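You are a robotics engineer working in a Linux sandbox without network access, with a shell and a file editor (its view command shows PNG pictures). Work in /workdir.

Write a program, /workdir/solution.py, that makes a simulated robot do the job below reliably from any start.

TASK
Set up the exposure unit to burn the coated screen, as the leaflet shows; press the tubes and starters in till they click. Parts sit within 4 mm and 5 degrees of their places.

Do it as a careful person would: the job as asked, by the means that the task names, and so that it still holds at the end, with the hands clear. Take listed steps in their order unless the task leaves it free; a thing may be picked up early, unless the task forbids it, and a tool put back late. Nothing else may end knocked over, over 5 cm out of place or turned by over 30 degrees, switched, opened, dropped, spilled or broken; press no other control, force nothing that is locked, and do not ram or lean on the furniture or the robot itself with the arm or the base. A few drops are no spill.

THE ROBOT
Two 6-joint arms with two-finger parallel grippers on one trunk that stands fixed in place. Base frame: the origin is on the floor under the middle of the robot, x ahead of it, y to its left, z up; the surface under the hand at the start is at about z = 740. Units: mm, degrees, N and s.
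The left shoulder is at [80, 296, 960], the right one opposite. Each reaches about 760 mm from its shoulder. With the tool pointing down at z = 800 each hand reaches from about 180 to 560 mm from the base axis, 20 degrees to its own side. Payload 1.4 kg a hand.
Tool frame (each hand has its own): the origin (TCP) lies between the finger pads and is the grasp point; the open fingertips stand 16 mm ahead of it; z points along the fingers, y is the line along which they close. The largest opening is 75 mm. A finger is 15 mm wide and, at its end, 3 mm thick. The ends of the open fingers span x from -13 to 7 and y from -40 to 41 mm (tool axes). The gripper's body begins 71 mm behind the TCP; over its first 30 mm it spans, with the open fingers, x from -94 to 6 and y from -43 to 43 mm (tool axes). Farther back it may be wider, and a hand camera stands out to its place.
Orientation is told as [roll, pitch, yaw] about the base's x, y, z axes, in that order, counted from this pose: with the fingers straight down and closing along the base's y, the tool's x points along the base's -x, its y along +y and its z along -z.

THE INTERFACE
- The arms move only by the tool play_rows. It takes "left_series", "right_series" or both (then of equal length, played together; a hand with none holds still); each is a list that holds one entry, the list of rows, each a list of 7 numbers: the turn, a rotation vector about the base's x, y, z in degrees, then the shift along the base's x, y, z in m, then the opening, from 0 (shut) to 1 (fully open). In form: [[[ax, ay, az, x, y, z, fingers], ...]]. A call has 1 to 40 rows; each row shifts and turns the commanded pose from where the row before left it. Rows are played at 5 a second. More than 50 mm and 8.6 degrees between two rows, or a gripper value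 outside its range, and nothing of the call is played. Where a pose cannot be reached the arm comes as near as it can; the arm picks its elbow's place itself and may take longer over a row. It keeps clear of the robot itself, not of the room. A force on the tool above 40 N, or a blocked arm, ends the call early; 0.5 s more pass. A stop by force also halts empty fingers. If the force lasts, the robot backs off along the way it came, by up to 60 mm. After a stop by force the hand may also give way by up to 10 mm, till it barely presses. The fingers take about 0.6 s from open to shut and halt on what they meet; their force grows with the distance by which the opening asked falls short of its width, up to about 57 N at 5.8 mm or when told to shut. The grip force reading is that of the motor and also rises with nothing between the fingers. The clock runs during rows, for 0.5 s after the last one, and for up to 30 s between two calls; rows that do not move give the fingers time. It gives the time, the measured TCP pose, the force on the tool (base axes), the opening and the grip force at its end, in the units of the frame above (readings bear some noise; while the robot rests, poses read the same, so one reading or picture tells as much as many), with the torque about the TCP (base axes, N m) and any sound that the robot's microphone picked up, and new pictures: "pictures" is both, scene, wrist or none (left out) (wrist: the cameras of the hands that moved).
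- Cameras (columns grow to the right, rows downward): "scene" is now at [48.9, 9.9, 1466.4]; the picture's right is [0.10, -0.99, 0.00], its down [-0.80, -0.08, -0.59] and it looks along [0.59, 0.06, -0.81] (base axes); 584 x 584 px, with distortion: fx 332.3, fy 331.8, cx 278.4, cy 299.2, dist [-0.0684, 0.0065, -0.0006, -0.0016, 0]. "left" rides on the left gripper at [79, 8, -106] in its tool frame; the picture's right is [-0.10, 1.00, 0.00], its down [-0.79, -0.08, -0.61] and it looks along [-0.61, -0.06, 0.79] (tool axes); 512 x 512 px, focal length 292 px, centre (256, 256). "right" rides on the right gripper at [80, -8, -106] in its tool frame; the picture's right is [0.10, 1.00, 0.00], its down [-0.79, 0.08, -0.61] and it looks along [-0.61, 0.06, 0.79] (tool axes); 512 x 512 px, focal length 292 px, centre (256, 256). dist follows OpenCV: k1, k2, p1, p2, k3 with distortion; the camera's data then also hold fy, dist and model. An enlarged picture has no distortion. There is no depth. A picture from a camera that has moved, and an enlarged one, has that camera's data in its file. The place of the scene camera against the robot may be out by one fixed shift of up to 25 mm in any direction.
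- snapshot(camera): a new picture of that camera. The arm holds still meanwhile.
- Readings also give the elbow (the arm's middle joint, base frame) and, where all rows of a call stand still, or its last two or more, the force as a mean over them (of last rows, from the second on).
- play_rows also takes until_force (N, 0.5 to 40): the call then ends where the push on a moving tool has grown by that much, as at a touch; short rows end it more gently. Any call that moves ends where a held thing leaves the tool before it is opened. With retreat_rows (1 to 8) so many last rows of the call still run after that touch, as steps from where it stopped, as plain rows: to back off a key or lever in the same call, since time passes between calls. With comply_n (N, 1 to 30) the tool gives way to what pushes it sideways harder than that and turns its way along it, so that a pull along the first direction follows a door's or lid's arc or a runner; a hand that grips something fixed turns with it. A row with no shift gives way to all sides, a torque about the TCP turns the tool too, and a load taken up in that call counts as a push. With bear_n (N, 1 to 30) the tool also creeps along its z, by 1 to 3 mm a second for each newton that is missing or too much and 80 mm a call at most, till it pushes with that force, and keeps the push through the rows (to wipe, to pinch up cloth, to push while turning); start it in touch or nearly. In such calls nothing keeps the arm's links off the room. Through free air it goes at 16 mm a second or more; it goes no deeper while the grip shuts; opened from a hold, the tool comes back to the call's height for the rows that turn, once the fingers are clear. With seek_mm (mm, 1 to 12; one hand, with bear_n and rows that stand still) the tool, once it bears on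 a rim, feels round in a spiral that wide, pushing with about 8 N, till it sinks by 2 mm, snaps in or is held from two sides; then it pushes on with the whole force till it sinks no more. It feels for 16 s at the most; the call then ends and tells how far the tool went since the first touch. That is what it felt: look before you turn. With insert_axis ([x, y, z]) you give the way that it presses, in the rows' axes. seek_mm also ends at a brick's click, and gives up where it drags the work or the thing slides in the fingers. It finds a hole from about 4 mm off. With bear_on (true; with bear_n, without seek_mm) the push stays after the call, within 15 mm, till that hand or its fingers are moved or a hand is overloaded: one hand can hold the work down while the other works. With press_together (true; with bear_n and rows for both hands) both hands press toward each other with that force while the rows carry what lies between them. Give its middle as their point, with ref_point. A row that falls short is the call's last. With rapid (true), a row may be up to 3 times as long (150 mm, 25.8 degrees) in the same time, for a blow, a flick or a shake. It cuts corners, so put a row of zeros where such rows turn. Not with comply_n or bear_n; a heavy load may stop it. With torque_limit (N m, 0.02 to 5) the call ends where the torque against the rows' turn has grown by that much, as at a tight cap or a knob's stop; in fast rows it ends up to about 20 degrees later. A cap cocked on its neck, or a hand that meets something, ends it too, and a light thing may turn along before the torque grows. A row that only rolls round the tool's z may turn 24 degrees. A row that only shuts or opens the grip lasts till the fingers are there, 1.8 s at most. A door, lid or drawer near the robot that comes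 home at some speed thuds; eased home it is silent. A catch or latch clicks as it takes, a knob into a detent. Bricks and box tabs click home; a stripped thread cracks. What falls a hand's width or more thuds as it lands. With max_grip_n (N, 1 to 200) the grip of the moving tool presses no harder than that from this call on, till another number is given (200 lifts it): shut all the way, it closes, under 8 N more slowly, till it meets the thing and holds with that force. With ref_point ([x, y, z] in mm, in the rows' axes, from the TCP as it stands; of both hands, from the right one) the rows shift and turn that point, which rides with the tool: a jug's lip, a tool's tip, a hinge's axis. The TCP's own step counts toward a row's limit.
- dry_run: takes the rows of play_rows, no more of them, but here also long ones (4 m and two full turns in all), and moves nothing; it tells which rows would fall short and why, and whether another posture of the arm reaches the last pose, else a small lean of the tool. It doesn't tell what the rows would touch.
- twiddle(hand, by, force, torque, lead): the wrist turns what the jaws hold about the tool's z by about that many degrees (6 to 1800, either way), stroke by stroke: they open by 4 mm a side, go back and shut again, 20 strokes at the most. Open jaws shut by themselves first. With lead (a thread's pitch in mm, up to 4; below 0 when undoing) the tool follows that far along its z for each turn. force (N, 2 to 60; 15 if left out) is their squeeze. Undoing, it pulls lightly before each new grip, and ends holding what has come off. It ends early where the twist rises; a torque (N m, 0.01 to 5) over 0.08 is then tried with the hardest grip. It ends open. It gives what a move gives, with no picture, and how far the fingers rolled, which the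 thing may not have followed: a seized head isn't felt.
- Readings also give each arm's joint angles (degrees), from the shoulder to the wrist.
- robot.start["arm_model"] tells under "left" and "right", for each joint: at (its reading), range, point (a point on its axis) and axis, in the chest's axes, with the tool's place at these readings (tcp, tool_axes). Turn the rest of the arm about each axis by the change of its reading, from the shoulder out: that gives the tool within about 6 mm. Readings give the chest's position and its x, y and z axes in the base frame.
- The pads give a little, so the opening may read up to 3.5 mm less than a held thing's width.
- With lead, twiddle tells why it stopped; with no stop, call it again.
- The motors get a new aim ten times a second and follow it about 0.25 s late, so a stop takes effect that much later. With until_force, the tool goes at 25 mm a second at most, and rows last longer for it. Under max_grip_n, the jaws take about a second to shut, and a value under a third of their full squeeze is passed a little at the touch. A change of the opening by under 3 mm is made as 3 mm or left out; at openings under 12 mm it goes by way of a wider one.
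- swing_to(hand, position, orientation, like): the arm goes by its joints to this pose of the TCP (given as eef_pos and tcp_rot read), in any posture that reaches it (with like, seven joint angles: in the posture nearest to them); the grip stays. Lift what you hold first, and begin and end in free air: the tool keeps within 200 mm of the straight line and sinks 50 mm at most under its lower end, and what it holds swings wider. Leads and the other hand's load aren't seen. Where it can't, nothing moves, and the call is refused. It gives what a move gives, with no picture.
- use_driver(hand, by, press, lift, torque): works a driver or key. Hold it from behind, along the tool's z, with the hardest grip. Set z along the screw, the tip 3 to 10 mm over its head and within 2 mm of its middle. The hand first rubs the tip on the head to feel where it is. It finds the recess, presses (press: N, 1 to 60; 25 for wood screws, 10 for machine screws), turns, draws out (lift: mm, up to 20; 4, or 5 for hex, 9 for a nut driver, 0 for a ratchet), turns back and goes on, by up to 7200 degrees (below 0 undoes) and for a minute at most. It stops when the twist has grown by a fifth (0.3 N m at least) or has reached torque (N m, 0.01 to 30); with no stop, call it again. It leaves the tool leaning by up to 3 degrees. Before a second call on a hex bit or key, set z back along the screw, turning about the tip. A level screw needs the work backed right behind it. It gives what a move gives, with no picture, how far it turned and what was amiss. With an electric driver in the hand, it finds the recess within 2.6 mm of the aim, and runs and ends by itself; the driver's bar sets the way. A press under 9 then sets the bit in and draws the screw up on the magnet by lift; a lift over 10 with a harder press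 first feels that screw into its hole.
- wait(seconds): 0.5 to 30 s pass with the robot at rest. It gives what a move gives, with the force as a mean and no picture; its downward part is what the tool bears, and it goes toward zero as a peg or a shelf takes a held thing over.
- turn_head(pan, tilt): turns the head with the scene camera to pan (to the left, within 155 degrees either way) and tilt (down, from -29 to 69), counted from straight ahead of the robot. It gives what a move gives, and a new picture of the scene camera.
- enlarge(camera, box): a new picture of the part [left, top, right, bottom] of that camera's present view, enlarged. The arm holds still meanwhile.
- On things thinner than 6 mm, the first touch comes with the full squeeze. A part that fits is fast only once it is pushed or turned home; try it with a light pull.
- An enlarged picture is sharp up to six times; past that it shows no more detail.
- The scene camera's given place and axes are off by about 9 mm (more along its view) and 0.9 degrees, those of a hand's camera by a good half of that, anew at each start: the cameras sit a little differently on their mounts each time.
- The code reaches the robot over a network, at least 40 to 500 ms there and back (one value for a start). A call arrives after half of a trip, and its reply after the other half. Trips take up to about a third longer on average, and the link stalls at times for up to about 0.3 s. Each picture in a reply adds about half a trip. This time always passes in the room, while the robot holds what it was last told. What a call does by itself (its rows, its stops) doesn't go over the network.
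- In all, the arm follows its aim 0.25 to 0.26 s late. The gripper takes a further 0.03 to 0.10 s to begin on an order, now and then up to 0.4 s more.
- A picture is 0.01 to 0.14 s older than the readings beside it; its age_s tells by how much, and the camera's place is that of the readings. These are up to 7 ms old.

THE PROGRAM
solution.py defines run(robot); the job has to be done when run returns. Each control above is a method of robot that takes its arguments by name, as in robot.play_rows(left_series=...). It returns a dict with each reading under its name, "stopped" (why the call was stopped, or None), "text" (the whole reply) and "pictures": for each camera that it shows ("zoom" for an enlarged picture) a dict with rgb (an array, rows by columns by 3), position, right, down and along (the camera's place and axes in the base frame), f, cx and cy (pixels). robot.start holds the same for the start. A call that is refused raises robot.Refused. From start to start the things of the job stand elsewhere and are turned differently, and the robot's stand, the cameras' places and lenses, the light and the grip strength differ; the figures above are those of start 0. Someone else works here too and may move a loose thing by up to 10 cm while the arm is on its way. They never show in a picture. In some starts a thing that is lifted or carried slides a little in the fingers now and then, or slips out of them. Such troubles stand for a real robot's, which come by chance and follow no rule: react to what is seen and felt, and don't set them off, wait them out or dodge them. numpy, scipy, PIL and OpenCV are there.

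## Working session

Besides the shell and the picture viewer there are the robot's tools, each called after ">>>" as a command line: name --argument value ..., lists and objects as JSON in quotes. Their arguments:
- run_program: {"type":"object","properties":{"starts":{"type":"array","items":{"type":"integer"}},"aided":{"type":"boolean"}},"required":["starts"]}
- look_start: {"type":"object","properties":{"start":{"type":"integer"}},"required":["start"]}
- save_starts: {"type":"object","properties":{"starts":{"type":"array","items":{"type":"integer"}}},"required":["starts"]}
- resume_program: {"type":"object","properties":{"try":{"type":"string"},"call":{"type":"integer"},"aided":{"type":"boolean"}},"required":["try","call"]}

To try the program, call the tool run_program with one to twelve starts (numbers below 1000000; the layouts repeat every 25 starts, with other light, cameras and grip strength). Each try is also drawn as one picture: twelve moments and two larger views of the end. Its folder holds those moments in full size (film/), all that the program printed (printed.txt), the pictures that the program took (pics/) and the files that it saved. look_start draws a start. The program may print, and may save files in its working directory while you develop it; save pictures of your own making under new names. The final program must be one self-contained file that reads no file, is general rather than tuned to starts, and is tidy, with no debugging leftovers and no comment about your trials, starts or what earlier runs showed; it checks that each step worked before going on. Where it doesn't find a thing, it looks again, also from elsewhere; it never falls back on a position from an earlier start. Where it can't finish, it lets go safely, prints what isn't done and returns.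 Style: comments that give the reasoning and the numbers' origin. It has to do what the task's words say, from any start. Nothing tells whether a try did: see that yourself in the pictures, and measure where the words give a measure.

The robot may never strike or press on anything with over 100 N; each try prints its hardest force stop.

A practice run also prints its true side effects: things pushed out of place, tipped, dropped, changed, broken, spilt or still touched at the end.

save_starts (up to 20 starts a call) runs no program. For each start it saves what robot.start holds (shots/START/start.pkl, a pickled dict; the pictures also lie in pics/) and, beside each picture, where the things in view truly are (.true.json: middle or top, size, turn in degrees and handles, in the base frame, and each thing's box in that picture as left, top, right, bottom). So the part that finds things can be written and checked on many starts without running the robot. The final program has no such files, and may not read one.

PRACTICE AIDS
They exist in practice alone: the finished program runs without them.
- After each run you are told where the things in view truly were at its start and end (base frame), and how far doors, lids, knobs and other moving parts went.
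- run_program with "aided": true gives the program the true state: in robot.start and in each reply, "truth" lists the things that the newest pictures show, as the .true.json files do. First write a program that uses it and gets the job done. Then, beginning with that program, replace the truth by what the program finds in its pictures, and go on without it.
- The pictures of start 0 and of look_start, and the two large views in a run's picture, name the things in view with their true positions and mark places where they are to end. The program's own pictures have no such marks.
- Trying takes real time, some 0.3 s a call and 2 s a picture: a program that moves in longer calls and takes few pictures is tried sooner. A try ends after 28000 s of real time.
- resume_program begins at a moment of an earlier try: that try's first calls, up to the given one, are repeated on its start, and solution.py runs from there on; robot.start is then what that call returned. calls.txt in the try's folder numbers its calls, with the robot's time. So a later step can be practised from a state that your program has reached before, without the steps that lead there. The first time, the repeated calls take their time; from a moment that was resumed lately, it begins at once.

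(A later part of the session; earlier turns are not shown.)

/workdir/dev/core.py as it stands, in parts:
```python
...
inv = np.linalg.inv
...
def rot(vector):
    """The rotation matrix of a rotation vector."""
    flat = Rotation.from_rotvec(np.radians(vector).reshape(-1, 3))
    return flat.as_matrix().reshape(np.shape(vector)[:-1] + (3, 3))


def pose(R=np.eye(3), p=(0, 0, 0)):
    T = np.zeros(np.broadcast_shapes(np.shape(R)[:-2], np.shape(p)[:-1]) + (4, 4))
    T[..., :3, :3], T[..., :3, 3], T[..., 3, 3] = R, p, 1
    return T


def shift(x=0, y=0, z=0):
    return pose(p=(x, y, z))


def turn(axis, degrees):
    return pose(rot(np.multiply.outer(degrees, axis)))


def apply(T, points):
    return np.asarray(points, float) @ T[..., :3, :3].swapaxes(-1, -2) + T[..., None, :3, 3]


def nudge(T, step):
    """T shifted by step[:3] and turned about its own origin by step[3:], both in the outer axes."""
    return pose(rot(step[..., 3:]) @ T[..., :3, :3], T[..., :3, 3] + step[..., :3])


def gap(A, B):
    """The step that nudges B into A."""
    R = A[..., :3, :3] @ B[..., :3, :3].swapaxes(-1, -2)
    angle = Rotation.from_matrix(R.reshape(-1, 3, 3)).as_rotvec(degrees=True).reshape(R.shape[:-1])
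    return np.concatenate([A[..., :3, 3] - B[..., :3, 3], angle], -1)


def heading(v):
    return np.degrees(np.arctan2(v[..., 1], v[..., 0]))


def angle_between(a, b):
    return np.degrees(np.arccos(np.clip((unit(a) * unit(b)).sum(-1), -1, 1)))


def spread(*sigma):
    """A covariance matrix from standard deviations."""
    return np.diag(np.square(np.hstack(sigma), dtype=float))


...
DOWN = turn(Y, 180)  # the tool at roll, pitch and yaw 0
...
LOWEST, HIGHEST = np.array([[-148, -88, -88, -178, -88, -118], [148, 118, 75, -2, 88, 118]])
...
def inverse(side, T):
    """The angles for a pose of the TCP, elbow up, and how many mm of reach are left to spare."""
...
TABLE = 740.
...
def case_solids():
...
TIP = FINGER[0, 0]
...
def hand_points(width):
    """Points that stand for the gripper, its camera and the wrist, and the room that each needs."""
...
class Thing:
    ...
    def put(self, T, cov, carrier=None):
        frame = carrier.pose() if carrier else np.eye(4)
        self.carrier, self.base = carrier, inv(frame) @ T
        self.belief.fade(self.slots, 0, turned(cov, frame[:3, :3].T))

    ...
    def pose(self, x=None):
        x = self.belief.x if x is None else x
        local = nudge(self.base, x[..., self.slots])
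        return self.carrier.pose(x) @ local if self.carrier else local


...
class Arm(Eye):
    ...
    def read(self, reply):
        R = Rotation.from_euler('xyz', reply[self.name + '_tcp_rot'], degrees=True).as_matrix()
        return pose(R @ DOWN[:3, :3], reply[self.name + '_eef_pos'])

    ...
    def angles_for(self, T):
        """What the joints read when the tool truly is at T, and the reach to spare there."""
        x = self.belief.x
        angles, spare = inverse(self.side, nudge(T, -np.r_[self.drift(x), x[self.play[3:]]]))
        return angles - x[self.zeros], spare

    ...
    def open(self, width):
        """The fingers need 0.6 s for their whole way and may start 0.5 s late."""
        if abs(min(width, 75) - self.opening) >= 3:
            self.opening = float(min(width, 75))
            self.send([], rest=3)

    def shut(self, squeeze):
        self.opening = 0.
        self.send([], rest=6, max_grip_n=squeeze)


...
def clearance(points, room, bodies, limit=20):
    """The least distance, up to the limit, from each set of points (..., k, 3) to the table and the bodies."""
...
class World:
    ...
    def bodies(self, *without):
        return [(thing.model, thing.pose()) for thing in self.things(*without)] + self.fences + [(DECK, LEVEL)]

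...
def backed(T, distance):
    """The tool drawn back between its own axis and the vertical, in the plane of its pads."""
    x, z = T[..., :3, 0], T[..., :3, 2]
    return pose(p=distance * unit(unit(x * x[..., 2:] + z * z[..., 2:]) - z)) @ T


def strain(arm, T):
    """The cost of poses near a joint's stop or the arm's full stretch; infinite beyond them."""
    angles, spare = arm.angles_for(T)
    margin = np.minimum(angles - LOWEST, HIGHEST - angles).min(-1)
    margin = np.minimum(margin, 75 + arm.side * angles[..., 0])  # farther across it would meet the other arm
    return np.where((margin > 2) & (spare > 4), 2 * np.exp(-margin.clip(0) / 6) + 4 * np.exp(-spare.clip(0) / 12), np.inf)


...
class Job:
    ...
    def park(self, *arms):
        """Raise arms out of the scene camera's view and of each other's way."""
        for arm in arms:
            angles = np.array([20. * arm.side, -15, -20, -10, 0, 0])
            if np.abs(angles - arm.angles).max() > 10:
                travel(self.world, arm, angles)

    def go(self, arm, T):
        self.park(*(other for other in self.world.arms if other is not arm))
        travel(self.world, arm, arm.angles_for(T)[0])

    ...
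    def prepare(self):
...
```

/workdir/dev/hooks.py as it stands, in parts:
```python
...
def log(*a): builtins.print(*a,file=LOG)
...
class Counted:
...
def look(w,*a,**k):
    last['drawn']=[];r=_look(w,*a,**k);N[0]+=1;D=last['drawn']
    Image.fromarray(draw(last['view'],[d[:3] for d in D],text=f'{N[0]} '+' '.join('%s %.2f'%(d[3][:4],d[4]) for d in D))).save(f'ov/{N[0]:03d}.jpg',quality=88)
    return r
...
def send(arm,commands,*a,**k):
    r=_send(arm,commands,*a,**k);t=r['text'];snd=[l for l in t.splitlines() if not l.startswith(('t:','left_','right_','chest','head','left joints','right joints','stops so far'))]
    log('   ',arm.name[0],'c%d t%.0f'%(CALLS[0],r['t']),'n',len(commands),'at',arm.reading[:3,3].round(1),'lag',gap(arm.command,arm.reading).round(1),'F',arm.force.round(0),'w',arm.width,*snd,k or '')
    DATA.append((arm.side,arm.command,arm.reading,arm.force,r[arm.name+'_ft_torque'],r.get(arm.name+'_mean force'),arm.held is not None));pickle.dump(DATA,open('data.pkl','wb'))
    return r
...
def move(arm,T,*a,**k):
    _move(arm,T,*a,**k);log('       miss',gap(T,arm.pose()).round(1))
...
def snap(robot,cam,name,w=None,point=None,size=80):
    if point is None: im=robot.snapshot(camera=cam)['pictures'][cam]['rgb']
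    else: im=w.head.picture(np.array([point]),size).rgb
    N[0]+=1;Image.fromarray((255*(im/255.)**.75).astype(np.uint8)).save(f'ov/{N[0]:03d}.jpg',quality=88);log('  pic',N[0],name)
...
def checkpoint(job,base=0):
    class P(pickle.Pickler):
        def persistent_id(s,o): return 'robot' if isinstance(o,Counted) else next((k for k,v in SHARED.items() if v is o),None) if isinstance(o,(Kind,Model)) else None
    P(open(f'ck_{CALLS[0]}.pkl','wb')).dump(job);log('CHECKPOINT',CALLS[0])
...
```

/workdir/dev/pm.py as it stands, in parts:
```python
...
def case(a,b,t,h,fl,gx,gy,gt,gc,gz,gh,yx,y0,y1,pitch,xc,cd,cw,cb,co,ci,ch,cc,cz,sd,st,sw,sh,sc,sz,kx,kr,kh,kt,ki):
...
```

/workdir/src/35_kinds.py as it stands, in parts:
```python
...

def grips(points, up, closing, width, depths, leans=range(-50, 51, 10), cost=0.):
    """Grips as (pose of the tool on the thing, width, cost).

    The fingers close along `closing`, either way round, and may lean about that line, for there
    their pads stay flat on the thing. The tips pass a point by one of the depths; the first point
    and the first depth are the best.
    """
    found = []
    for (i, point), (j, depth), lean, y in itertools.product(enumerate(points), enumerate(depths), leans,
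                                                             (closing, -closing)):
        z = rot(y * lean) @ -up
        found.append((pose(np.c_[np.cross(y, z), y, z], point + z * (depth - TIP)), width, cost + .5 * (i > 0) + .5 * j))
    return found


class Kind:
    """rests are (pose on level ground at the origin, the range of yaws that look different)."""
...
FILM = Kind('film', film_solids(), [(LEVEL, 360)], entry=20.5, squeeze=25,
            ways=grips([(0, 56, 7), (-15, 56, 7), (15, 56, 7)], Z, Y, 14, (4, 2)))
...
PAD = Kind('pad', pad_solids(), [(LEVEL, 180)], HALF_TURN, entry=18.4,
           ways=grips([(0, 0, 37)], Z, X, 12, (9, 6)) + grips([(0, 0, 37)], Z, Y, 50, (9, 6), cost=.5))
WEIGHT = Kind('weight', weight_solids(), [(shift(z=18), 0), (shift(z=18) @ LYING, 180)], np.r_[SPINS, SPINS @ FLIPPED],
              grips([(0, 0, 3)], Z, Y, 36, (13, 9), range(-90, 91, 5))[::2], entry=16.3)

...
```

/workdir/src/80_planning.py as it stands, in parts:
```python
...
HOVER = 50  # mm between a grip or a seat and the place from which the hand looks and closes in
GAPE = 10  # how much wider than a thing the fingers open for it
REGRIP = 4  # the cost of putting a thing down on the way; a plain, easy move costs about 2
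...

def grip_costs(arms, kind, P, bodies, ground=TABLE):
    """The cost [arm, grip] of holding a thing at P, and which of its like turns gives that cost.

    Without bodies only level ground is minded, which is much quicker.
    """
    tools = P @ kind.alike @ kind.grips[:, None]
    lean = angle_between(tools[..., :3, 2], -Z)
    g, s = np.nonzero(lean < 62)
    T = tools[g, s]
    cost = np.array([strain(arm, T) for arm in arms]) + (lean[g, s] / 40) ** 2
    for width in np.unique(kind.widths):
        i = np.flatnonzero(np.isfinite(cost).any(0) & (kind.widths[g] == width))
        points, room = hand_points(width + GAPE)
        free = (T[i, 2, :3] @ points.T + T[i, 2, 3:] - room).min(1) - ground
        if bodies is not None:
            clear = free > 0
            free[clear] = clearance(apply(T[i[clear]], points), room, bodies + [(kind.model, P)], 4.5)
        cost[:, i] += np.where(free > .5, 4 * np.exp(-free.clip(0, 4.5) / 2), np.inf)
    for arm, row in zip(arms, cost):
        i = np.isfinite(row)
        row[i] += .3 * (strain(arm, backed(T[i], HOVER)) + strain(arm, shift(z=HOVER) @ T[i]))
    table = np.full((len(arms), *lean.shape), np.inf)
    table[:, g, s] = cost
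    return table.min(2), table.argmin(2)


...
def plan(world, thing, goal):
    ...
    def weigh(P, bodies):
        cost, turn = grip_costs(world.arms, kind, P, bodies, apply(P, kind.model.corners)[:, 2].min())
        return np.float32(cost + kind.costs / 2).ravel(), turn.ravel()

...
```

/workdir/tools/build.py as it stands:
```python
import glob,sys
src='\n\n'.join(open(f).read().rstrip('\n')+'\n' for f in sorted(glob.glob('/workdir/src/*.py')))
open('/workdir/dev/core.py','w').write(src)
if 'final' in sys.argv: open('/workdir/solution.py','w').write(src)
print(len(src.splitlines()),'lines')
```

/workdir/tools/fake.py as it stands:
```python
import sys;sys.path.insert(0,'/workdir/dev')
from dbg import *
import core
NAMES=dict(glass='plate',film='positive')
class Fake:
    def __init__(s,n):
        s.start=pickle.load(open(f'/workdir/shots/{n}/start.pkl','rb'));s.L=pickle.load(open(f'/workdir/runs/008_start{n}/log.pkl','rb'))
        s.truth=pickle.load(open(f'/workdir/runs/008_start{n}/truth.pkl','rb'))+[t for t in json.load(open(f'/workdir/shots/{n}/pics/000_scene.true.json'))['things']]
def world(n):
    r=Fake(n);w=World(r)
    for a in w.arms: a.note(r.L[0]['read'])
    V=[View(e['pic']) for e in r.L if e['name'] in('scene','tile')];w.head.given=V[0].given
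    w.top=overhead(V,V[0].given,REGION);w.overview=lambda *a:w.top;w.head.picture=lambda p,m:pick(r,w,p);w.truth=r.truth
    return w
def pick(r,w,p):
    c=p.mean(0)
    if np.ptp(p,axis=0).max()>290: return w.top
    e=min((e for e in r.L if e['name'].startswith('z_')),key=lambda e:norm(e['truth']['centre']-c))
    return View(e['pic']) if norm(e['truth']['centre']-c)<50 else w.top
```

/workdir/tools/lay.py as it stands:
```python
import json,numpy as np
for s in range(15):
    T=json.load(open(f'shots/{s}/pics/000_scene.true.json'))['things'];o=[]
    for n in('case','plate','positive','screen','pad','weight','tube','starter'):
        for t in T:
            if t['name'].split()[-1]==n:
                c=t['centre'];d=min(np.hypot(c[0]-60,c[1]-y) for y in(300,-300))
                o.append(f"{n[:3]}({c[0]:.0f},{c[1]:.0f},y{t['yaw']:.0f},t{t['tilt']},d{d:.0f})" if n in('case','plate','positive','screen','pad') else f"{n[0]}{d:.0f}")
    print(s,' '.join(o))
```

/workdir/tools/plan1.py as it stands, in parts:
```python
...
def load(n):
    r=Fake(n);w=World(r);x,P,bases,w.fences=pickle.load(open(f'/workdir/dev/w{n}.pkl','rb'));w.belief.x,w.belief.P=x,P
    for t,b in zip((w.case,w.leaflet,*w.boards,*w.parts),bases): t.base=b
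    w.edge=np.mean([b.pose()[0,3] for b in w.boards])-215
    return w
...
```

View /workdir/v/a.png

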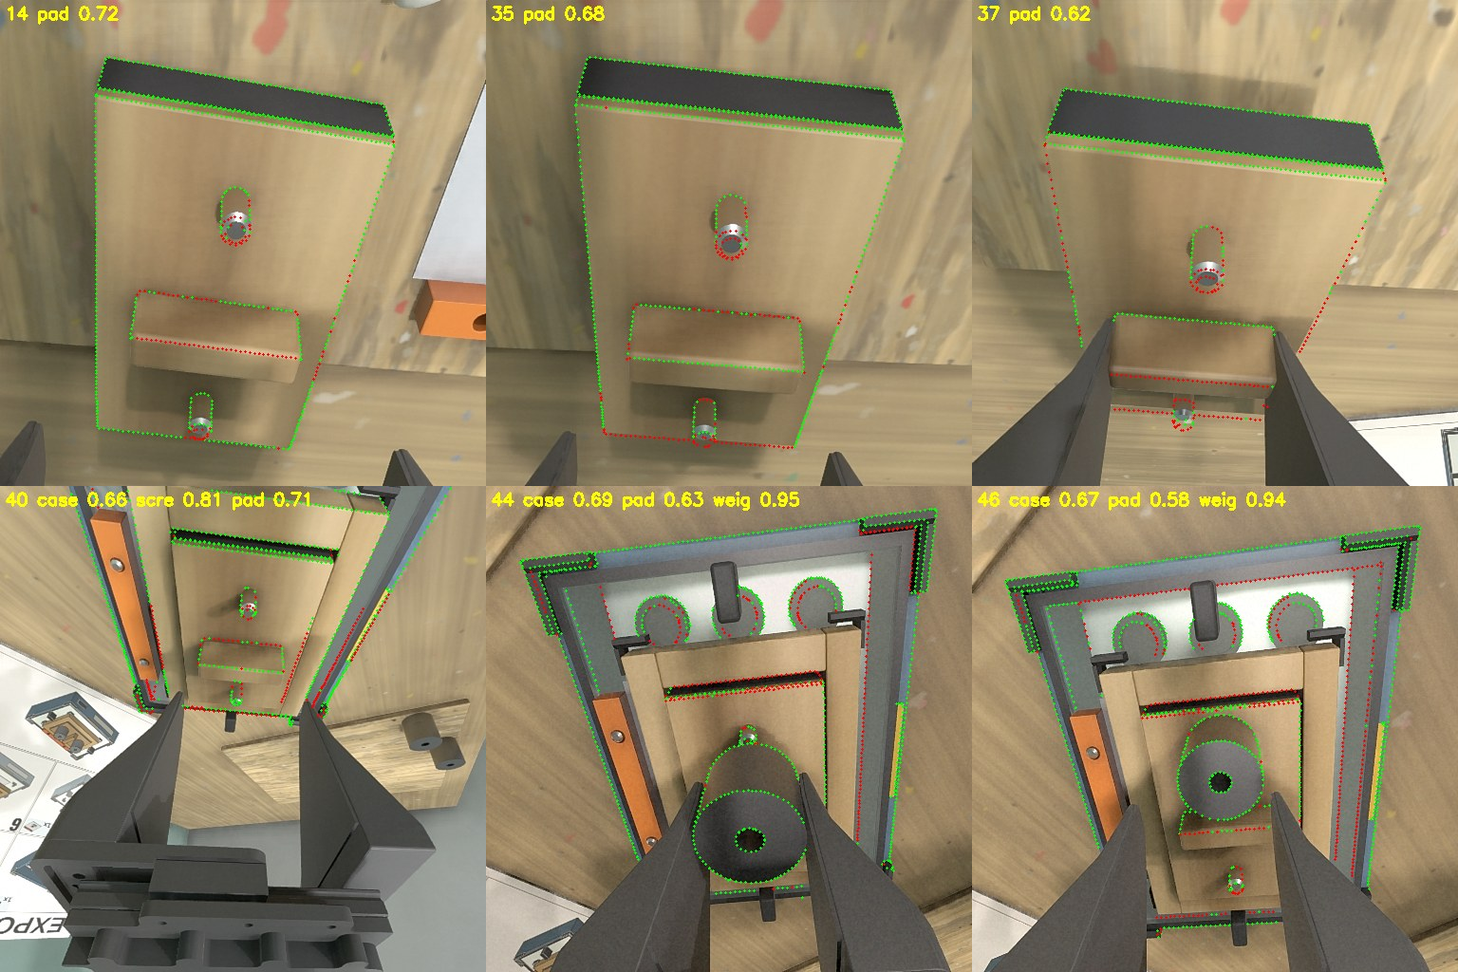

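```bash
cd /workdir && cat > tools/reach.py <<'E'
import sys;sys.path.insert(0,'/workdir/dev')
from dbg import *
pts,room=hand_points(22)
for z in (755,782,806):
  for roll in (0,180,90,-90):
    o=[]
    for lean in (0,10,20,30,40,50,60,70,80):
        xs=np.arange(400,860,2.)
        T=pose(p=np.c_[xs,0*xs-300,0*xs+z])@turn(Y,-lean)@turn(Z,roll)@DOWN@shift(z=-TIP)
        a,sp=inverse(-1,T);m=np.minimum(a-LOWEST,HIGHEST-a).min(-1);ok=(m>2)&(sp>4)
        low=(apply(T[0],pts)[:,2]-room).min()-740
        o.append('%d:%s(%.0f)'%(lean,int(xs[ok].max()) if ok.any() else '-',low))
    print(z,roll,' '.join(o))
E
python tools/reach.py; python tools/lay.py 2>&1 | head -40
```

```text
755 0 0:544(15) 10:590(14) 20:636(12) 30:680(11) 40:722(11) 50:760(10) 60:790(-12) 70:812(-41) 80:822(-68)
755 180 0:-(15) 10:-(13) 20:-(12) 30:-(11) 40:-(4) 50:-(-16) 60:-(-36) 70:-(-54) 80:-(-71)
755 90 0:586(15) 10:632(12) 20:676(10) 30:718(8) 40:754(6) 50:784(4) 60:806(3) 70:816(-3) 80:816(-17)
755 -90 0:586(15) 10:632(12) 20:676(10) 30:718(8) 40:754(6) 50:784(4) 60:806(3) 70:816(-3) 80:816(-17)
782 0 0:542(42) 10:586(41) 20:632(39) 30:678(38) 40:720(38) 50:758(37) 60:792(15) 70:814(-14) 80:828(-41)
782 180 0:-(42) 10:-(40) 20:-(39) 30:-(38) 40:-(31) 50:-(11) 60:-(-9) 70:-(-27) 80:-(-44)
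782 90 0:584(42) 10:628(39) 20:674(37) 30:716(35) 40:754(33) 50:786(31) 60:810(30) 70:822(24) 80:824(10)
782 -90 0:584(42) 10:628(39) 20:674(37) 30:716(35) 40:754(33) 50:786(31) 60:810(30) 70:822(24) 80:824(10)
806 0 0:536(66) 10:582(65) 20:628(63) 30:674(62) 40:718(62) 50:758(61) 60:792(39) 70:816(10) 80:832(-17)
806 180 0:-(66) 10:-(64) 20:-(63) 30:-(62) 40:-(55) 50:-(35) 60:-(15) 70:-(-3) 80:-(-20)
806 90 0:580(66) 10:624(63) 20:670(61) 30:714(59) 40:752(57) 50:786(55) 60:810(54) 70:826(48) 80:830(34)
806 -90 0:580(66) 10:624(63) 20:670(61) 30:714(59) 40:752(57) 50:786(55) 60:810(54) 70:826(48) 80:830(34)
0 cas(482,80,y-161,t0,d476) pla(542,378,y-81,t0,d488) pos(558,-153,y-71,t0,d519) scr(361,467,y-94,t0,d344) pad(647,-349,y-160,t7,d589) w322 w249 t281 t326 t268 s261 s368 s428
1 cas(474,-16,y-16,t0,d502) pla(544,308,y-88,t0,d484) pos(579,-224,y173,t0,d525) scr(363,426,y178,t0,d328) pad(600,-438,y-148,t0,d557) w267 w334 t281 t328 t473 s372 s431 s340
2 cas(492,116,y150,t0,d470) pla(621,473,y155,t0,d587) pos(563,-170,y-90,t0,d520) scr(347,504,y102,t0,d352) pad(682,-324,y141,t6,d622) w359 w236 t309 t353 t448 s413 s352 s363
3 cas(573,-12,y97,t0,d588) pla(677,404,y-161,t0,d626) pos(627,-237,y27,t0,d570) scr(411,399,y108,t0,d365) pad(714,-438,y-96,t9,d668) w342 w496 t446 t365 t416 s467 s342 s439
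4 cas(361,49,y-79,t0,d392) pla(568,454,y125,t0,d531) pos(505,-212,y-93,t0,d454) scr(315,484,y-120,t0,d314) pad(565,-372,y-5,t0,d510) w411 w276 t215 t287 t332 s338 s411 s383
5 cas(464,-52,y-175,t0,d474) pla(542,324,y-88,t0,d483) pos(544,-245,y-90,t0,d487) scr(366,362,y-88,t0,d312) pad(613,-445,y145,t0,d572) w211 w276 t267 t315 t403 s355 s324 s219
6 cas(491,-12,y-16,t0,d518) pla(584,362,y-140,t0,d528) pos(551,-278,y-89,t0,d491) scr(338,356,y-6,t0,d284) pad(619,-445,y-60,t0,d577) w349 w292 t296 t319 t482 s484 s284 s394
7 cas(566,-89,y-21,t0,d548) pla(642,299,y174,t0,d582) pos(634,-322,y-107,t0,d574) scr(415,361,y-53,t0,d360) pad(645,-485,y-25,t0,d614) w326 w484 t402 t369 t417 s482 s495 s532
8 cas(416,87,y-123,t0,d415) pla(525,468,y167,t0,d494) pos(499,-160,y-90,t0,d461) scr(300,560,y43,t0,d354) pad(552,-286,y-3,t0,d492) w243 w244 t255 t274 t196 s395 s274 s366
9 cas(476,45,y52,t0,d488) pla(615,439,y-30,t0,d572) pos(551,-195,y-89,t0,d502) scr(361,528,y-150,t0,d378) pad(669,-385,y162,t6,d615) w353 w253 t285 t477 t378 s301 s365 s411
10 cas(428,101,y89,t0,d418) pla(616,517,y-19,t0,d597) pos(624,-70,y146,t0,d609) scr(403,498,y-87,t0,d396) pad(719,-307,y98,t7,d659) w394 w326 t344 t389 t435 s515 s505 s430
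11 cas(627,-7,y-180,t0,d638) pla(652,316,y-90,t0,d592) pos(650,-243,y-96,t0,d593) scr(453,454,y-76,t0,d422) pad(651,-419,y-127,t0,d603) w428 w375 t380 t435 t475 s396 s360 s424
12 cas(583,64,y25,t0,d574) pla(729,437,y-104,t0,d683) pos(632,-171,y-159,t0,d586) scr(530,483,y95,t0,d504) pad(755,-372,y-43,t7,d699) w443 w356 t378 t421 t482 s570 s355 s456
13 cas(457,68,y8,t0,d460) pla(660,414,y76,t0,d611) pos(568,-237,y-85,t0,d512) scr(409,502,y-105,t0,d403) pad(692,-381,y-13,t7,d637) w392 w341 t313 t360 t408 s427 s318 s474
14 cas(532,58,y-141,t0,d530) pla(639,433,y73,t0,d594) pos(610,-200,y-99,t0,d559) scr(421,506,y162,t0,d416) pad(676,-381,y83,t0,d621) w390 w295 t330 t459 t419 s320 s461 s331
```

```bash
cd /workdir && cat > /tmp/d.py <<'E'
import sys;sys.path.insert(0,'/workdir/tools')
from plan1 import *
w=load(3);t=[p for p in w.parts if p.kind is PAD][0];P=t.pose();arm=w.arms[1]
print(P)
for g in PAD.grips:
    T=P@g
    if T[0,2]>.4 and abs(T[1,1])>.9 and g[2,3]<45:
        a,sp=arm.angles_for(T);print(T[:3,3],T[:3,2],T[:3,0],a.round(),round(sp),strain(arm,T),strain(arm,backed(T,50)),strain(arm,shift(z=50)@T))
E
python /tmp/d.py | cut -c1-200 | head -24
```

```text
[[   0.1    -0.98    0.15  698.11]
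 [   0.99    0.1     0.01 -440.58]
 [  -0.02    0.15    0.99  748.15]
 [   0.      0.      0.      1.  ]]
[ 698.94 -439.78  789.97] [ 0.66 -0.08 -0.75] [-0.75  0.06 -0.66] [-13.  76. -57. -61.   4.   6.] 7 2.2213919199480143 0.828068215323779 inf
[ 699.92 -439.87  790.7 ] [ 0.52 -0.07 -0.85] [-0.85  0.08 -0.52] [-13.  84. -76. -39.   2.   6.] -33 inf inf inf
[ 699.92 -439.87  790.7 ] [ 0.52 -0.07 -0.85] [ 0.85 -0.08  0.52] [ -14.   65.  -29.  -68.    3. -173.] 44 inf inf inf
[ 698.94 -439.78  789.97] [ 0.66 -0.08 -0.75] [ 0.75 -0.06  0.66] [ -14.   62.  -14.  -89.    4. -173.] 73 inf inf inf
[ 696.96 -439.53  792.22] [ 0.66 -0.08 -0.75] [-0.75  0.06 -0.66] [-13.  75. -55. -62.   4.   6.] 9 1.9099761966087827 0.7270547820286667 inf
[ 698.36 -439.66  793.26] [ 0.52 -0.07 -0.85] [-0.85  0.08 -0.52] [-13.  84. -76. -39.   2.   6.] -32 inf inf inf
[ 698.36 -439.66  793.26] [ 0.52 -0.07 -0.85] [ 0.85 -0.08  0.52] [ -14.   65.  -28.  -68.    3. -173.] 45 inf inf inf
[ 696.96 -439.53  792.22] [ 0.66 -0.08 -0.75] [ 0.75 -0.06  0.66] [ -14.   62.  -14.  -90.    4. -173.] 75 inf inf inf
```

```bash
cd /workdir && python - <<'E'
def sub(f,a,b):
    s=open(f).read();assert s.count(a)==1,(f,a,s.count(a));open(f,'w').write(s.replace(a,b))
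sub('src/35_kinds.py',"leans=range(-50, 51, 10)","leans=range(-70, 71, 10)")
sub('src/35_kinds.py',"""grips([(0, 0, 37)], Z, Y, 50, (9, 6), cost=.5))""","""grips([(0, 0, 37)], Z, Y, 50, (9, 6), cost=.5)
           + [way for closing in rot(np.outer(range(0, 180, 30), Z)) @ X
              for way in grips([(37, 0, 34)], Z, closing, 7.6, (6,), cost=4)])""")
sub('src/80_planning.py',"lean < 62","lean < 66")
sub('src/80_planning.py',"strain(arm, shift(z=HOVER) @ T[i]))","strain(arm, shift(z=rise) @ T[i]))")
sub('src/80_planning.py',"def grip_costs(arms, kind, P, bodies, ground=TABLE):","def grip_costs(arms, kind, P, bodies, rise=LIFT):")
sub('src/80_planning.py',"    for width in np.unique","    ground = apply(P, kind.model.corners)[:, 2].min()\n    for width in np.unique")
sub('src/80_planning.py',"""        cost, turn = grip_costs(world.arms, kind, P, bodies, apply(P, kind.model.corners)[:, 2].min())
""","""        cost, turn = grip_costs(world.arms, kind, P, bodies, LIFT + kind.entry * (P is goal))
""")
sub('src/80_planning.py',"GAPE = 10 ","LIFT = 22  # mm that a thing is lifted straight up before it is carried, and held over its guides\nGAPE = 10 ")
E
cat > solution.py <<'E'
import sys
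sys.path.insert(0,'/workdir/dev')
from hooks import *
def run(robot):
    robot=Counted(robot);j=Job(robot);j.prepare();checkpoint(j);w=j.world;arm=w.arms[1]
    try:
        film=[t for t in w.parts if t.kind is FILM][0]
        def rep(n):
            w.look(arm,film,astray=spread(20,20,1,1,1,25));log('FILM',n,film.pose()[:3,3],heading(film.pose()[:3,0]))
        # A: press on the sheet and turn
        arm.open(70);P=film.pose();log('FILM',P[:3,3],heading(P[:3,0]))
        T=shift(*P[:3,3])@shift(x=-10)@turn(Y,-15)@DOWN@shift(z=-TIP)
        j.go(arm,backed(T,50));rep('before')
        for h in (20,5): arm.move(shift(z=h)@T)
        arm.move(shift(z=-10)@T,10,False)
        arm.move(shift(x=-25,z=-10)@T,5,False);arm.move(backed(shift(x=-25)@T,50),free=False);rep('dragged 25')
        T=shift(x=-25)@T
        for h in (20,5): arm.move(shift(z=h)@T)
        arm.move(shift(z=-10)@T,10,False)
        tip=(T@shift(z=TIP))[:3,3];R=shift(*tip)@turn(Z,-25)@shift(*-tip)
        arm.move(shift(z=-10)@R@T,10,False);arm.move(backed(R@T,50),free=False);rep('turned -25')
        # B: crooked pinch
        P=film.pose();g=shift(0,56,0)@turn(Z,40)@shift(0,-56,0)
        c,s=grip_costs([arm],FILM,P@g,None);k=np.argmin(c[0]+FILM.costs);T=P@g@FILM.grips[k];log('crooked',c[0,k],angle_between(T[:3,2],-Z))
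        arm.open(48);j.go(arm,backed(T,50));w.look(arm,film);T=film.pose()@g@FILM.grips[k]
        for d in (22,12,5,0): arm.move(backed(T,d),free=d>0)
        snap(robot,'right','before');arm.shut(25);snap(robot,'right','shut')
        film.put(film.pose()@g,spread(4,4,1,2,2,10),arm);arm.held=film;B=film.pose();w.look(arm,film);log('residual',gap(film.pose(),B))
        arm.move(shift(z=30)@arm.pose());w.look(arm,film);log('residual',gap(film.pose(),B))
        arm.move(T);arm.move(shift(z=-3)@T);arm.open(30);arm.held=None;film.put(film.pose(),spread([3]*6));arm.move(backed(T,50))
        # stiffness: press on the table
        arm.shut(40);S=[]
        for x,y,lean in ((330,-20,0),(400,-560,25),(600,-520,35)):
            T=shift(x,y,TABLE)@turn(Z,heading(np.array([x-60,y+300.])))@turn(Y,-lean)@DOWN@shift(z=-TIP)
            pts,room=hand_points(0);free=clearance(apply(shift(z=20)@T,pts),room,w.bodies());log('free',free)
            if free<15: continue
            j.go(arm,shift(z=50)@T)
            for h in (20,5): arm.move(shift(z=h)@T)
            c0=arm.command
            for st in ((0,0,-15),(0,0,-30),(0,0,-45),(8,0,-45),(-8,0,-45),(0,8,-45),(0,-8,-45),(0,0,-60),(0,0,-30),(0,0,-15)):
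                arm.send([shift(*st)@c0],8,rest=3)
            arm.send([shift(z=50)@c0]);arm.move(shift(z=50)@T)
        # out of reach
        T=shift(560,-300,900)@DOWN@turn(Z,60);j.go(arm,shift(x=-60)@T);c0=arm.command
        arm.send([shift(x=120)@c0],20);arm.send([c0],20);arm.move(shift(x=-60)@T)
        j.park(arm);checkpoint(j)
        # drag the case by its wall
        arm=w.arms[0];case=w.case;C=case.pose()
        K=Kind('wall',case_solids(),[],ways=[way for p,c in (((0,84,46),Y),((0,-84,46),Y),((108,0,46),X),((-108,0,46),X)) for way in grips([p],Z,c,12,(10,))])
        goal=shift(*C[:3,3])@shift(x=-70)@turn(Z,35)@shift(*-C[:3,3])@C
        c=grip_costs([arm],K,C,w.bodies(case))[0][0]+grip_costs([arm],K,goal,w.bodies(case))[0][0];k=c.argmin();T=C@K.grips[k];log('wall',c[k],K.grips[k][:3,3],angle_between(T[:3,2],-Z))
        arm.open(26);j.go(arm,backed(T,50));w.look(arm,case);T=case.pose()@K.grips[k]
        for d in (22,8,0): arm.move(backed(T,d),free=d>0)
        arm.shut(57);T1=goal@K.grips[k]
        for f in np.linspace(.15,1,7): arm.move(nudge(T,f*gap(T1,T)),8,False)
        for _ in range(3):
            arm.send([nudge(arm.command,gap(T1,arm.pose())*(1,1,0,0,0,1))],8);log('   miss',gap(T1,arm.pose()))
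        arm.send([nudge(arm.reading,arm.lag)],10);arm.open(26);case.put(shift(z=TABLE-(arm.pose()@inv(K.grips[k]))[2,3])@arm.pose()@inv(K.grips[k]),spread(8,8,1,1,1,5));arm.move(backed(arm.pose(),50));w.look(arm,case);log('case',gap(goal,case.pose()))
    except Exception: log(traceback.format_exc())
    j.park(*j.world.arms)
E
python tools/build.py
```

```text
1423 lines
```

>>> run_program --starts '[0]'

```text
start 0: the program ran to its end; ended at 230 s after 136 calls; force stops 0; side effects: none; picture: runs/015_start0/film.png
truly, at the start (base frame, mm): exposure case middle [482.0, 80.0, 772.0], turned -161.0 degrees; glass plate middle [542.0, 378.0, 764.0], turned -81.0 degrees; film positive middle [558.0, -153.0, 755.0], turned -71.0 degrees; coated screen middle [361.0, 467.0, 759.0], turned -94.0 degrees; pressure pad middle [647.0, -349.0, 771.0], turned -160.0 degrees; steel weight middle [377.0, 355.0, 767.0], turned 18.0 degrees; steel weight middle [309.0, 309.0, 767.0], turned -22.0 degrees; lamp tube middle [324.0, -205.0, 761.0], turned -89.0 degrees; lamp starter middle [303.0, -395.0, 759.0], turned -23.0 degrees; lamp tube middle [372.0, -204.0, 761.0], turned -89.0 degrees; lamp starter middle [403.0, -432.0, 755.0], turned -117.0 degrees; lamp tube middle [328.0, -304.0, 757.0], turned 176.0 degrees; lamp starter middle [488.0, -304.0, 759.0], turned -102.0 degrees; lamp board middle [465.0, -268.0, 750.0], turned -89.0 degrees; glass board middle [457.0, 415.0, 744.0], turned -94.0 degrees; folded teal t-shirt middle [505.0, -679.0, 792.0], turned -90.0 degrees
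truly, at the end (base frame, mm): exposure case middle [417.0, 95.0, 772.0], turned -122.0 degrees; glass plate middle [542.0, 378.0, 764.0], turned -81.0 degrees; film positive middle [572.0, -185.0, 755.0], turned -32.0 degrees; coated screen middle [361.0, 467.0, 759.0], turned -94.0 degrees; pressure pad middle [647.0, -349.0, 771.0], turned -160.0 degrees; steel weight middle [377.0, 355.0, 767.0], turned 18.0 degrees; steel weight middle [309.0, 309.0, 767.0], turned -22.0 degrees; lamp tube middle [324.0, -204.0, 761.0], turned -89.0 degrees; lamp starter middle [303.0, -395.0, 759.0], turned -23.0 degrees; lamp tube middle [372.0, -204.0, 761.0], turned -89.0 degrees; lamp starter middle [403.0, -432.0, 755.0], turned -117.0 degrees; lamp tube middle [328.0, -304.0, 757.0], turned 176.0 degrees; lamp starter middle [488.0, -304.0, 759.0], turned -102.0 degrees
```

```bash
cd /workdir && sed -n '/CHECKPOINT/,$p' runs/015_start0/log.txt | sed 's/  */ /g' | grep -v "^ miss" | cut -c1-200; sed -n '1,/CHECKPOINT/p' runs/015_start0/log.txt | grep look | sed 's/  */ /g' | cut -c1-100
```

```text
CHECKPOINT 61
 r c62 t121 n 0 at [ 398.5 -445.1 833.1] lag [-1.1 0.1 -1.3 0.2 0.3 -0.1] F [ 0. 0. -0.] w 70.0 {'rest': 3}
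FILM [ 557.76 -152.59 746.91] -71.31713410409888
 r c63 t125 n 17 at [ 536.5 -146.6 818.3] lag [-0.6 -1.3 -3. -0.6 0.1 0.5] F [1. 0. 0.] w 70.0 
 look17 right film True sc [0.87, 0.87] n 483 innov [-0.1 -0.4 1.2 -0.2 0. 0.1] moved [-0. -0.2 0.5 -0.1 -0. 0.1]
FILM before [ 557.74 -152.77 747.45] -71.25534755032025
 r c65 t126 n 1 at [ 542.7 -148.4 787.7] lag [-0.1 -0.5 -2.9 -0.5 0.2 0.3] F [-10. -3. 1.] w 70.0 
 r c66 t127 n 1 at [ 543.6 -146.3 774. ] lag [-0.5 -1.9 -4.2 -0.3 0.1 -0.1] F [1. 0. 2.] w 70.0 
 r c67 t128 n 1 at [ 544.7 -147.6 769.6] lag [ -2.1 -1.9 -16.1 -0.2 0.2 -0.3] F [2. 1. 9.] w 70.0 
 r c68 t130 n 1 at [ 540.2 -145.4 771.6] lag [-22.7 -3.8 -18. -0.9 4.9 -0.2] F [7. 2. 5.] w 70.0 
 r c69 t131 n 1 at [ 508.5 -151.5 810. ] lag [ 2.8 2.5 3.2 0.5 -0.2 0.1] F [ 2. 0. -1.] w 70.0 
 look18 right film True sc [0.84, 0.85] n 483 innov [-11.3 -3. 0.5 0.1 -0. -1.3] moved [-3.7 -0.9 0.2 -0.1 0.2 -0.4]
FILM dragged 25 [ 554. -153.69 747.65] -71.69067766211556
 r c71 t133 n 1 at [ 510.8 -150.5 786.9] lag [ 0. -0.2 -3.6 0.2 0.4 0. ] F [-6. -1. 1.] w 70.0 
 r c72 t134 n 1 at [ 510.3 -150. 771. ] lag [ 1.7 1.1 -1.9 0.5 -0.2 0.2] F [-3. -0. 0.] w 70.0 
 r c73 t134 n 1 at [ 512.4 -149.8 769.9] lag [ 1.5 2.2 -14.1 0.4 -0.1 0.4] F [-2. 0. 6.] w 70.0 
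 r c74 t138 n 1 at [ 525.3 -150.5 770.6] lag [-11. 4.9 -15.2 1.2 2.8 0.2] F [-3. -3. 4.] w 70.2 
 r c75 t139 n 1 at [ 512. -145.3 812. ] lag [0.2 3.6 2.7 0.9 0.2 0.5] F [ 0. -0. -1.] w 70.0 
 look19 right film True sc [0.9, 0.9] n 547 innov [-10.2 -0.1 0.5 0.1 -0.1 -1.8] moved [-2.5 0.3 0.5 -0. -0. -0.5]
FILM turned -25 [ 551.47 -153.36 748.12] -72.21917260022371
crooked 2.615709981190877 29.964121072170116
 r c77 t141 n 0 at [ 511.5 -143.4 811.8] lag [ 0.7 1.7 2.9 0.3 -0.1 0.2] F [-0. 0. -0.] w 48.0 {'rest': 3}
 r c78 t143 n 8 at [ 581.5 -117.4 820.1] lag [ 0.3 -0.1 -3. -0.6 0.2 0. ] F [-2. -0. -0.] w 48.0 
 look20 right film True sc [0.86] n 415 innov [-5.8 -1.4 2.5 -0. -0.4 -1.2] moved [-0.6 0.1 0.7 0.2 -0.3 -0.2]
 r c80 t144 n 1 at [ 584.3 -122.4 795.1] lag [ 1.1 -2.5 -3.6 -0.4 0.3 0.3] F [-0. 0. 1.] w 48.0 
 r c81 t145 n 1 at [ 588.1 -127.8 782.3] lag [ 1.4 -0.9 -1.4 -0. -0.2 0.3] F [-6. -3. 1.] w 48.0 
 r c82 t146 n 1 at [ 590.2 -127.1 776.8] lag [ 1.6 -1. -0.5 -0.1 0. 0.3] F [-10. -3. 2.] w 48.0 
 r c83 t147 n 1 at [ 592.3 -127.1 775.4] lag [ 1. -1.8 -3.1 -0.1 0.4 0.4] F [-4. -1. 1.] w 48.0 
 pic 21 before
 r c85 t151 n 0 at [ 592.1 -127.5 773.3] lag [ 1.2 -1.4 -1. 0. 0.1 0.1] F [-3. -0. 1.] w 13.2 {'rest': 6, 'max_grip_n': 25}
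 pic 22 shut
 look23 right film True sc [0.78] n 426 innov [ 1.1 0.2 1.1 -0.2 -0.1 0.8] moved [ 1.2 0.1 1. -0.1 -0.1 0.8]
residual [ 1.21 0.11 1.02 -0.14 -0.06 0.8 ]
 r c88 t152 n 1 at [ 589.7 -128.3 795. ] lag [ 4.4 -0. 7.9 0.2 -0.9 0.4] F [ 0. -0. -1.] w 13.2 
 look24 right film True sc [0.79] n 426 innov [-0.2 0.1 0. -0. -0.1 0.1] moved [-0.1 0. 0. -0. -0. 0. ]
residual [-2.61 -0.93 23.76 -0.51 0.81 0.68]
 r c90 t154 n 1 at [ 595.6 -126.8 781.5] lag [ 1.4 -1.1 -1.1 -0. -0. 0.2] F [ 4. 2. -1.] w 13.2 
 r c91 t154 n 1 at [ 593.7 -125.5 772.6] lag [ 0.7 -3.4 -4.3 -0.2 0.4 -0. ] F [3. 2. 1.] w 13.2 
 r c92 t156 n 0 at [ 594.9 -126.8 772.9] lag [-0.5 -2.1 -4.6 -0.1 0.3 0.1] F [-2. -0. 0.] w 30.4 {'rest': 3}
 r c93 t157 n 1 at [ 581.8 -123.3 810.5] lag [ 1.9 0. 5.9 0. -0.5 0.1] F [-2. -0. -1.] w 30.4 
 r c94 t160 n 0 at [ 583.5 -122.6 815.3] lag [ 0.2 -0.7 1.1 -0.2 -0.2 0.2] F [2. 1. 0.] w 0.0 {'rest': 6, 'max_grip_n': 40}
free 6.506557626342988
free -11.148576360740188
free 16.13098384887999
 r c95 t164 n 21 at [ 589.1 -524. 823.3] lag [ 0.7 -0.1 -4.6 0. 0.1 0.6] F [-0. 0. 1.] w 0.0 
 r c96 t166 n 1 at [ 589.9 -523.9 782.4] lag [ 0. 0.1 -4.5 -0.1 0.2 0.4] F [0. 0. 1.] w 0.0 
 r c97 t166 n 1 at [ 587.8 -524.8 766.8] lag [ 1.3 1.3 -3.9 -0.2 -0. 0.4] F [-6. 3. 2.] w 0.0 
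 r c98 t168 n 1 at [ 588.5 -523.3 765.1] lag [ 0.6 -0.2 -17.2 -0.2 0.1 0.2] F [-4. 2. 7.] w 0.0 {'rest': 3}
 r c99 t170 n 1 at [ 588.6 -523.2 763.4] lag [ 0.5 -0.3 -30.5 -0.2 0.1 0.2] F [-11. 4. 12.] w 0.0 {'rest': 3}
 r c100 t171 n 1 at [ 588.7 -523.5 762.3] lag [ 0.4 -0. -44.4 -0.3 -0.2 0.2] F [-14. 5. 18.] w 0.0 {'rest': 3}
 r c101 t173 n 1 at [ 590. -522.7 761.8] lag [ 7.1 -0.8 -43.9 -0.8 -1.6 0.2] F [-14. 4. 19.] w 0.0 {'rest': 3}
 r c102 t174 n 1 at [ 587.4 -525.5 762.4] lag [ -6.3 2. -44.5 0.3 1. 0.4] F [-8. 3. 18.] w 0.0 {'rest': 3}
 r c103 t176 n 1 at [ 589.2 -522.1 761.9] lag [ -0.1 6.6 -44. 0.3 0.1 0.4] F [-13. 4. 18.] w 0.0 {'rest': 3}
 r c104 t178 n 1 at [ 588.2 -526.6 761.9] lag [ 0.9 -4.9 -44. -0.9 -0.9 0.1] F [-13. 5. 18.] w 0.0 {'rest': 3}
 r c105 t179 n 1 at [ 589.4 -523.7 760.7] lag [ -0.3 0.2 -57.8 -0.9 -0.8 -0.1] F [-13. 6. 24.] w 0.0 {'rest': 3}
 r c106 t181 n 1 at [ 589.3 -523.2 763.8] lag [ -0.2 -0.3 -30.9 -0.7 -0.3 -0.2] F [-4. 1. 13.] w 0.0 {'rest': 3}
 r c107 t183 n 1 at [ 589.1 -523.3 764.9] lag [ -0. -0.2 -17. -0.6 -0.1 -0.2] F [-0. 0. 7.] w 0.0 {'rest': 3}
 r c108 t184 n 1 at [ 584.2 -522.8 807.4] lag [ 4.9 -0.7 5.5 -0.8 -0.7 0.1] F [ 1. -0. -3.] w 0.0 
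 r c109 t185 n 1 at [ 588.1 -523.4 808.6] lag [ 2.8 0.9 -0. -0.4 0.1 0. ] F [ 8. -3. -2.] w 0.0 
 r c110 t188 n 13 at [ 502.5 -301.2 899.8] lag [ 1.7 0.8 3.2 -0.1 -0.3 0.2] F [1. 0. 0.] w 0.0 
 r c111 t190 n 1 at [ 591.9 -305.2 916.2] lag [ 32.3 4.8 -13.2 0.9 10.8 0.1] F [-10. 0. -3.] w 0.0 right hand out of reach, approached as far as the arm can: row 3 (row 3: joint 4 at its end (1 is at 
 r c112 t191 n 1 at [ 428.5 -298.5 900.6] lag [75.7 -1.9 2.4 -0.2 -1.2 0.3] F [6. 0. 0.] w 0.0 
 r c113 t192 n 1 at [ 429.3 -298.7 905. ] lag [73.7 -1.7 1.1 0.2 -0.2 0.4] F [4. 0. 0.] w 0.0 
 r c114 t196 n 15 at [ 304.1 -385.8 1204.3] lag [70.9 -3.7 0.5 -0.5 0.4 0. ] F [ 1. 0. -1.] w 0.0 
CHECKPOINT 114
wall 1.039616717394474 [ 1.04 -84. 51.91] 9.997501559553328
 l c115 t197 n 0 at [ 302.2 389.9 1204.4] lag [-0.5 -2.4 -0.8 0. -0.1 0.2] F [0. 0. 0.] w 26.2 {'rest': 3}
 l c116 t202 n 19 at [447.7 157.1 844.1] lag [-0.5 -1.6 -3. 0.4 0.1 -0.1] F [1. 1. 0.] w 26.2 
 look25 left case True sc [0.76] n 2024 innov [ 1.2 0.1 -2.9 0.4 0.3 0. ] moved [ 0.6 -0.3 -0. -0. 0. -0.1]
 l c118 t204 n 1 at [451.7 156.8 811.1] lag [-0.5 -0.1 -2.4 0.2 0.1 -0. ] F [-7. 3. 0.] w 26.2 
 l c119 t204 n 1 at [452.4 158.5 799.2] lag [-0.3 0.2 -3.6 0.2 0.4 -0.2] F [-1. 0. 1.] w 26.2 
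 l c120 t205 n 1 at [453.2 159. 789.2] lag [-0.4 0.2 -2.8 0.1 0.4 0. ] F [-0. -0. 2.] w 26.2 
 l c121 t207 n 0 at [452.8 158.9 789.3] lag [ 0. 0.3 -2.9 0.1 0.3 -0.3] F [-2. 0. 1.] w 11.9 {'rest': 6, 'max_grip_n': 57}
 l c122 t209 n 1 at [450.9 156.6 788.6] lag [-14.5 -1.7 -2. -0.6 2.7 4.4] F [7. 0. 0.] w 11.9 
 l c123 t210 n 1 at [440.6 155.5 788. ] lag [-19.7 -4.7 -1.2 -1.6 4.2 4.8] F [ 4. 2. -0.] w 11.9 
 l c124 t212 n 1 at [431.3 153.1 787.8] lag [-25.9 -6.3 -0.9 -2.7 5.3 4.7] F [6. 1. 0.] w 11.9 
 l c125 t213 n 1 at [420.2 153.1 787.5] lag [-30.3 -10.3 -0.4 -3.1 6.5 3. ] F [10. 0. -0.] w 12.1 
 l c126 t214 n 1 at [408.1 152.5 787.3] lag [-33.7 -13.7 0. -4. 6.6 2.1] F [ 9. 2. -1.] w 12.1 
 l c127 t216 n 1 at [394.8 150.2 787.3] lag [-35.8 -15.4 0.2 -4.1 7.3 1.4] F [10. 2. 1.] w 12.5 
 l c128 t217 n 1 at [379.9 147.7 787.3] lag [-36.3 -16.9 0.3 -4.1 7.3 0.8] F [12. 2. -1.] w 12.8 
 l c129 t219 n 1 at [342.5 134.4 788. ] lag [-35.2 -21. -0.4 -5.3 7.7 -1. ] F [14. 3. 0.] w 12.8 
 l c130 t220 n 1 at [342. 134.2 787.6] lag [-32.8 -24.1 0. -5.2 7.5 -2.7] F [ 7. 8. -1.] w 12.8 
 l c131 t221 n 1 at [342.3 134. 788.1] lag [-30.6 -26.9 -0.5 -5.6 6.9 -4.3] F [ 7. 8. -0.] w 12.3 
 l c132 t223 n 1 at [345.5 135.1 787.6] lag [-3.5 -0.9 -3.1 -0.2 1.1 -0.7] F [ 1. -1. 3.] w 12.3 
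 l c133 t224 n 0 at [345.3 135.1 787.5] lag [-3.3 -0.9 -3. -0.2 1. -0.5] F [0. 1. 1.] w 26.4 {'rest': 3}
 l c134 t225 n 1 at [338.8 132.6 829.6] lag [ 0.8 -3.3 3.7 -0.3 -0.2 0.4] F [-0. 1. -1.] w 26.4 
 look26 left case False sc [0.5] n 1905 innov [-1.9 2.8 -2.1 -5.4 6. 1.3] moved [0. 0. 0. 0. 0. 0.]
case [ -8.14 -11.78 0. -6.18 6.62 -1.88]
 l c136 t230 n 19 at [ 302.2 384.8 1205.5] lag [-0.1 -0.2 1.8 0.2 -0.1 -0.3] F [-1. -2. -1.] w 26.4 
 look1 left case True sc [0.78] n 1637 innov [ 1.5 23. -4. 1.8 2. 1.8] moved [ 2.2 11.3 0. 0. 0. 0.2
 look2 left case True sc [0.76] n 1687 innov [-0. 0.3 1.6 0. -0.3 -0.4] moved [ 0.5 0.1 0. -0. 0. -0
 look3 right case True sc [0.8] n 1701 innov [ 3.9 25.6 12.9 3.5 -2.6 2. ] moved [ 2.1 3.6 -0. 0. 0.
 look4 right case True sc [0.82] n 1856 innov [ 0.2 0.4 -1.1 -0.1 0.5 0. ] moved [ 0.8 0.3 -0. 0. 0.
 look5 left screen True sc [0.77] n 604 innov [-1.2 2.7 -1.8 0.5 0.9 0.1] moved [-0.7 1.8 -1.9 0.4 0
 look6 left glass True sc [0.81] n 957 innov [ 2.7 -0.1 -4.2 0.5 0.7 0.1] moved [ 2. 0.1 -3.8 0.5 0.
 look7 left weight True sc [0.83] n 266 innov [-1.1 2.6 -2.9 0.4 0.8 7.7] moved [-0.7 2.1 -2.7 0.3 0
 look8 left weight True sc [0.88] n 272 innov [ 0.9 0.7 -2. 0.6 0.6 3.4] moved [ 0.8 0.6 -1.8 0.5 0.
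 look9 right film True sc [0.89] n 418 innov [-2.8 -1.8 -1.7 -0.2 0.4 0.1] moved [-2.4 -1.1 -1.4 -0.
 look10 right tube True sc [0.95] n 263 innov [-4.9 -0.6 1.5 -1.2 -1.1 0. ] moved [-3.9 -0.6 1.2 -1.
 look11 right tube True sc [0.95] n 235 innov [-3. 0.4 2.6 -0.6 0.6 0.4] moved [-2.5 0.4 2.2 -0.5 0.
 look12 right starter True sc [0.9] n 333 innov [-0.3 -4.5 0.8 4.5 -2.3 0.3] moved [-0.2 -3.5 0.4 3.
 look13 right tube True sc [0.89] n 241 innov [-1.2 -2.5 -1.2 0.5 0.6 0.4] moved [-0.9 -2.1 -1.4 0.5
 look14 right pad True sc [0.69] n 836 innov [ 1.5 -0.4 -3. -0.3 -0.2 -0.5] moved [ 1.3 -0.5 -2.9 -0
 look15 right starter True sc [0.91] n 315 innov [-1.8 -3.1 0. -4.9 -6.5 0.1] moved [-1.4 -2.4 -0.3 
 look16 right starter True sc [0.82] n 354 innov [ 0.2 -2.8 -4.1 -0.8 -5.5 -3.8] moved [ 0.4 -2.3 -3
```

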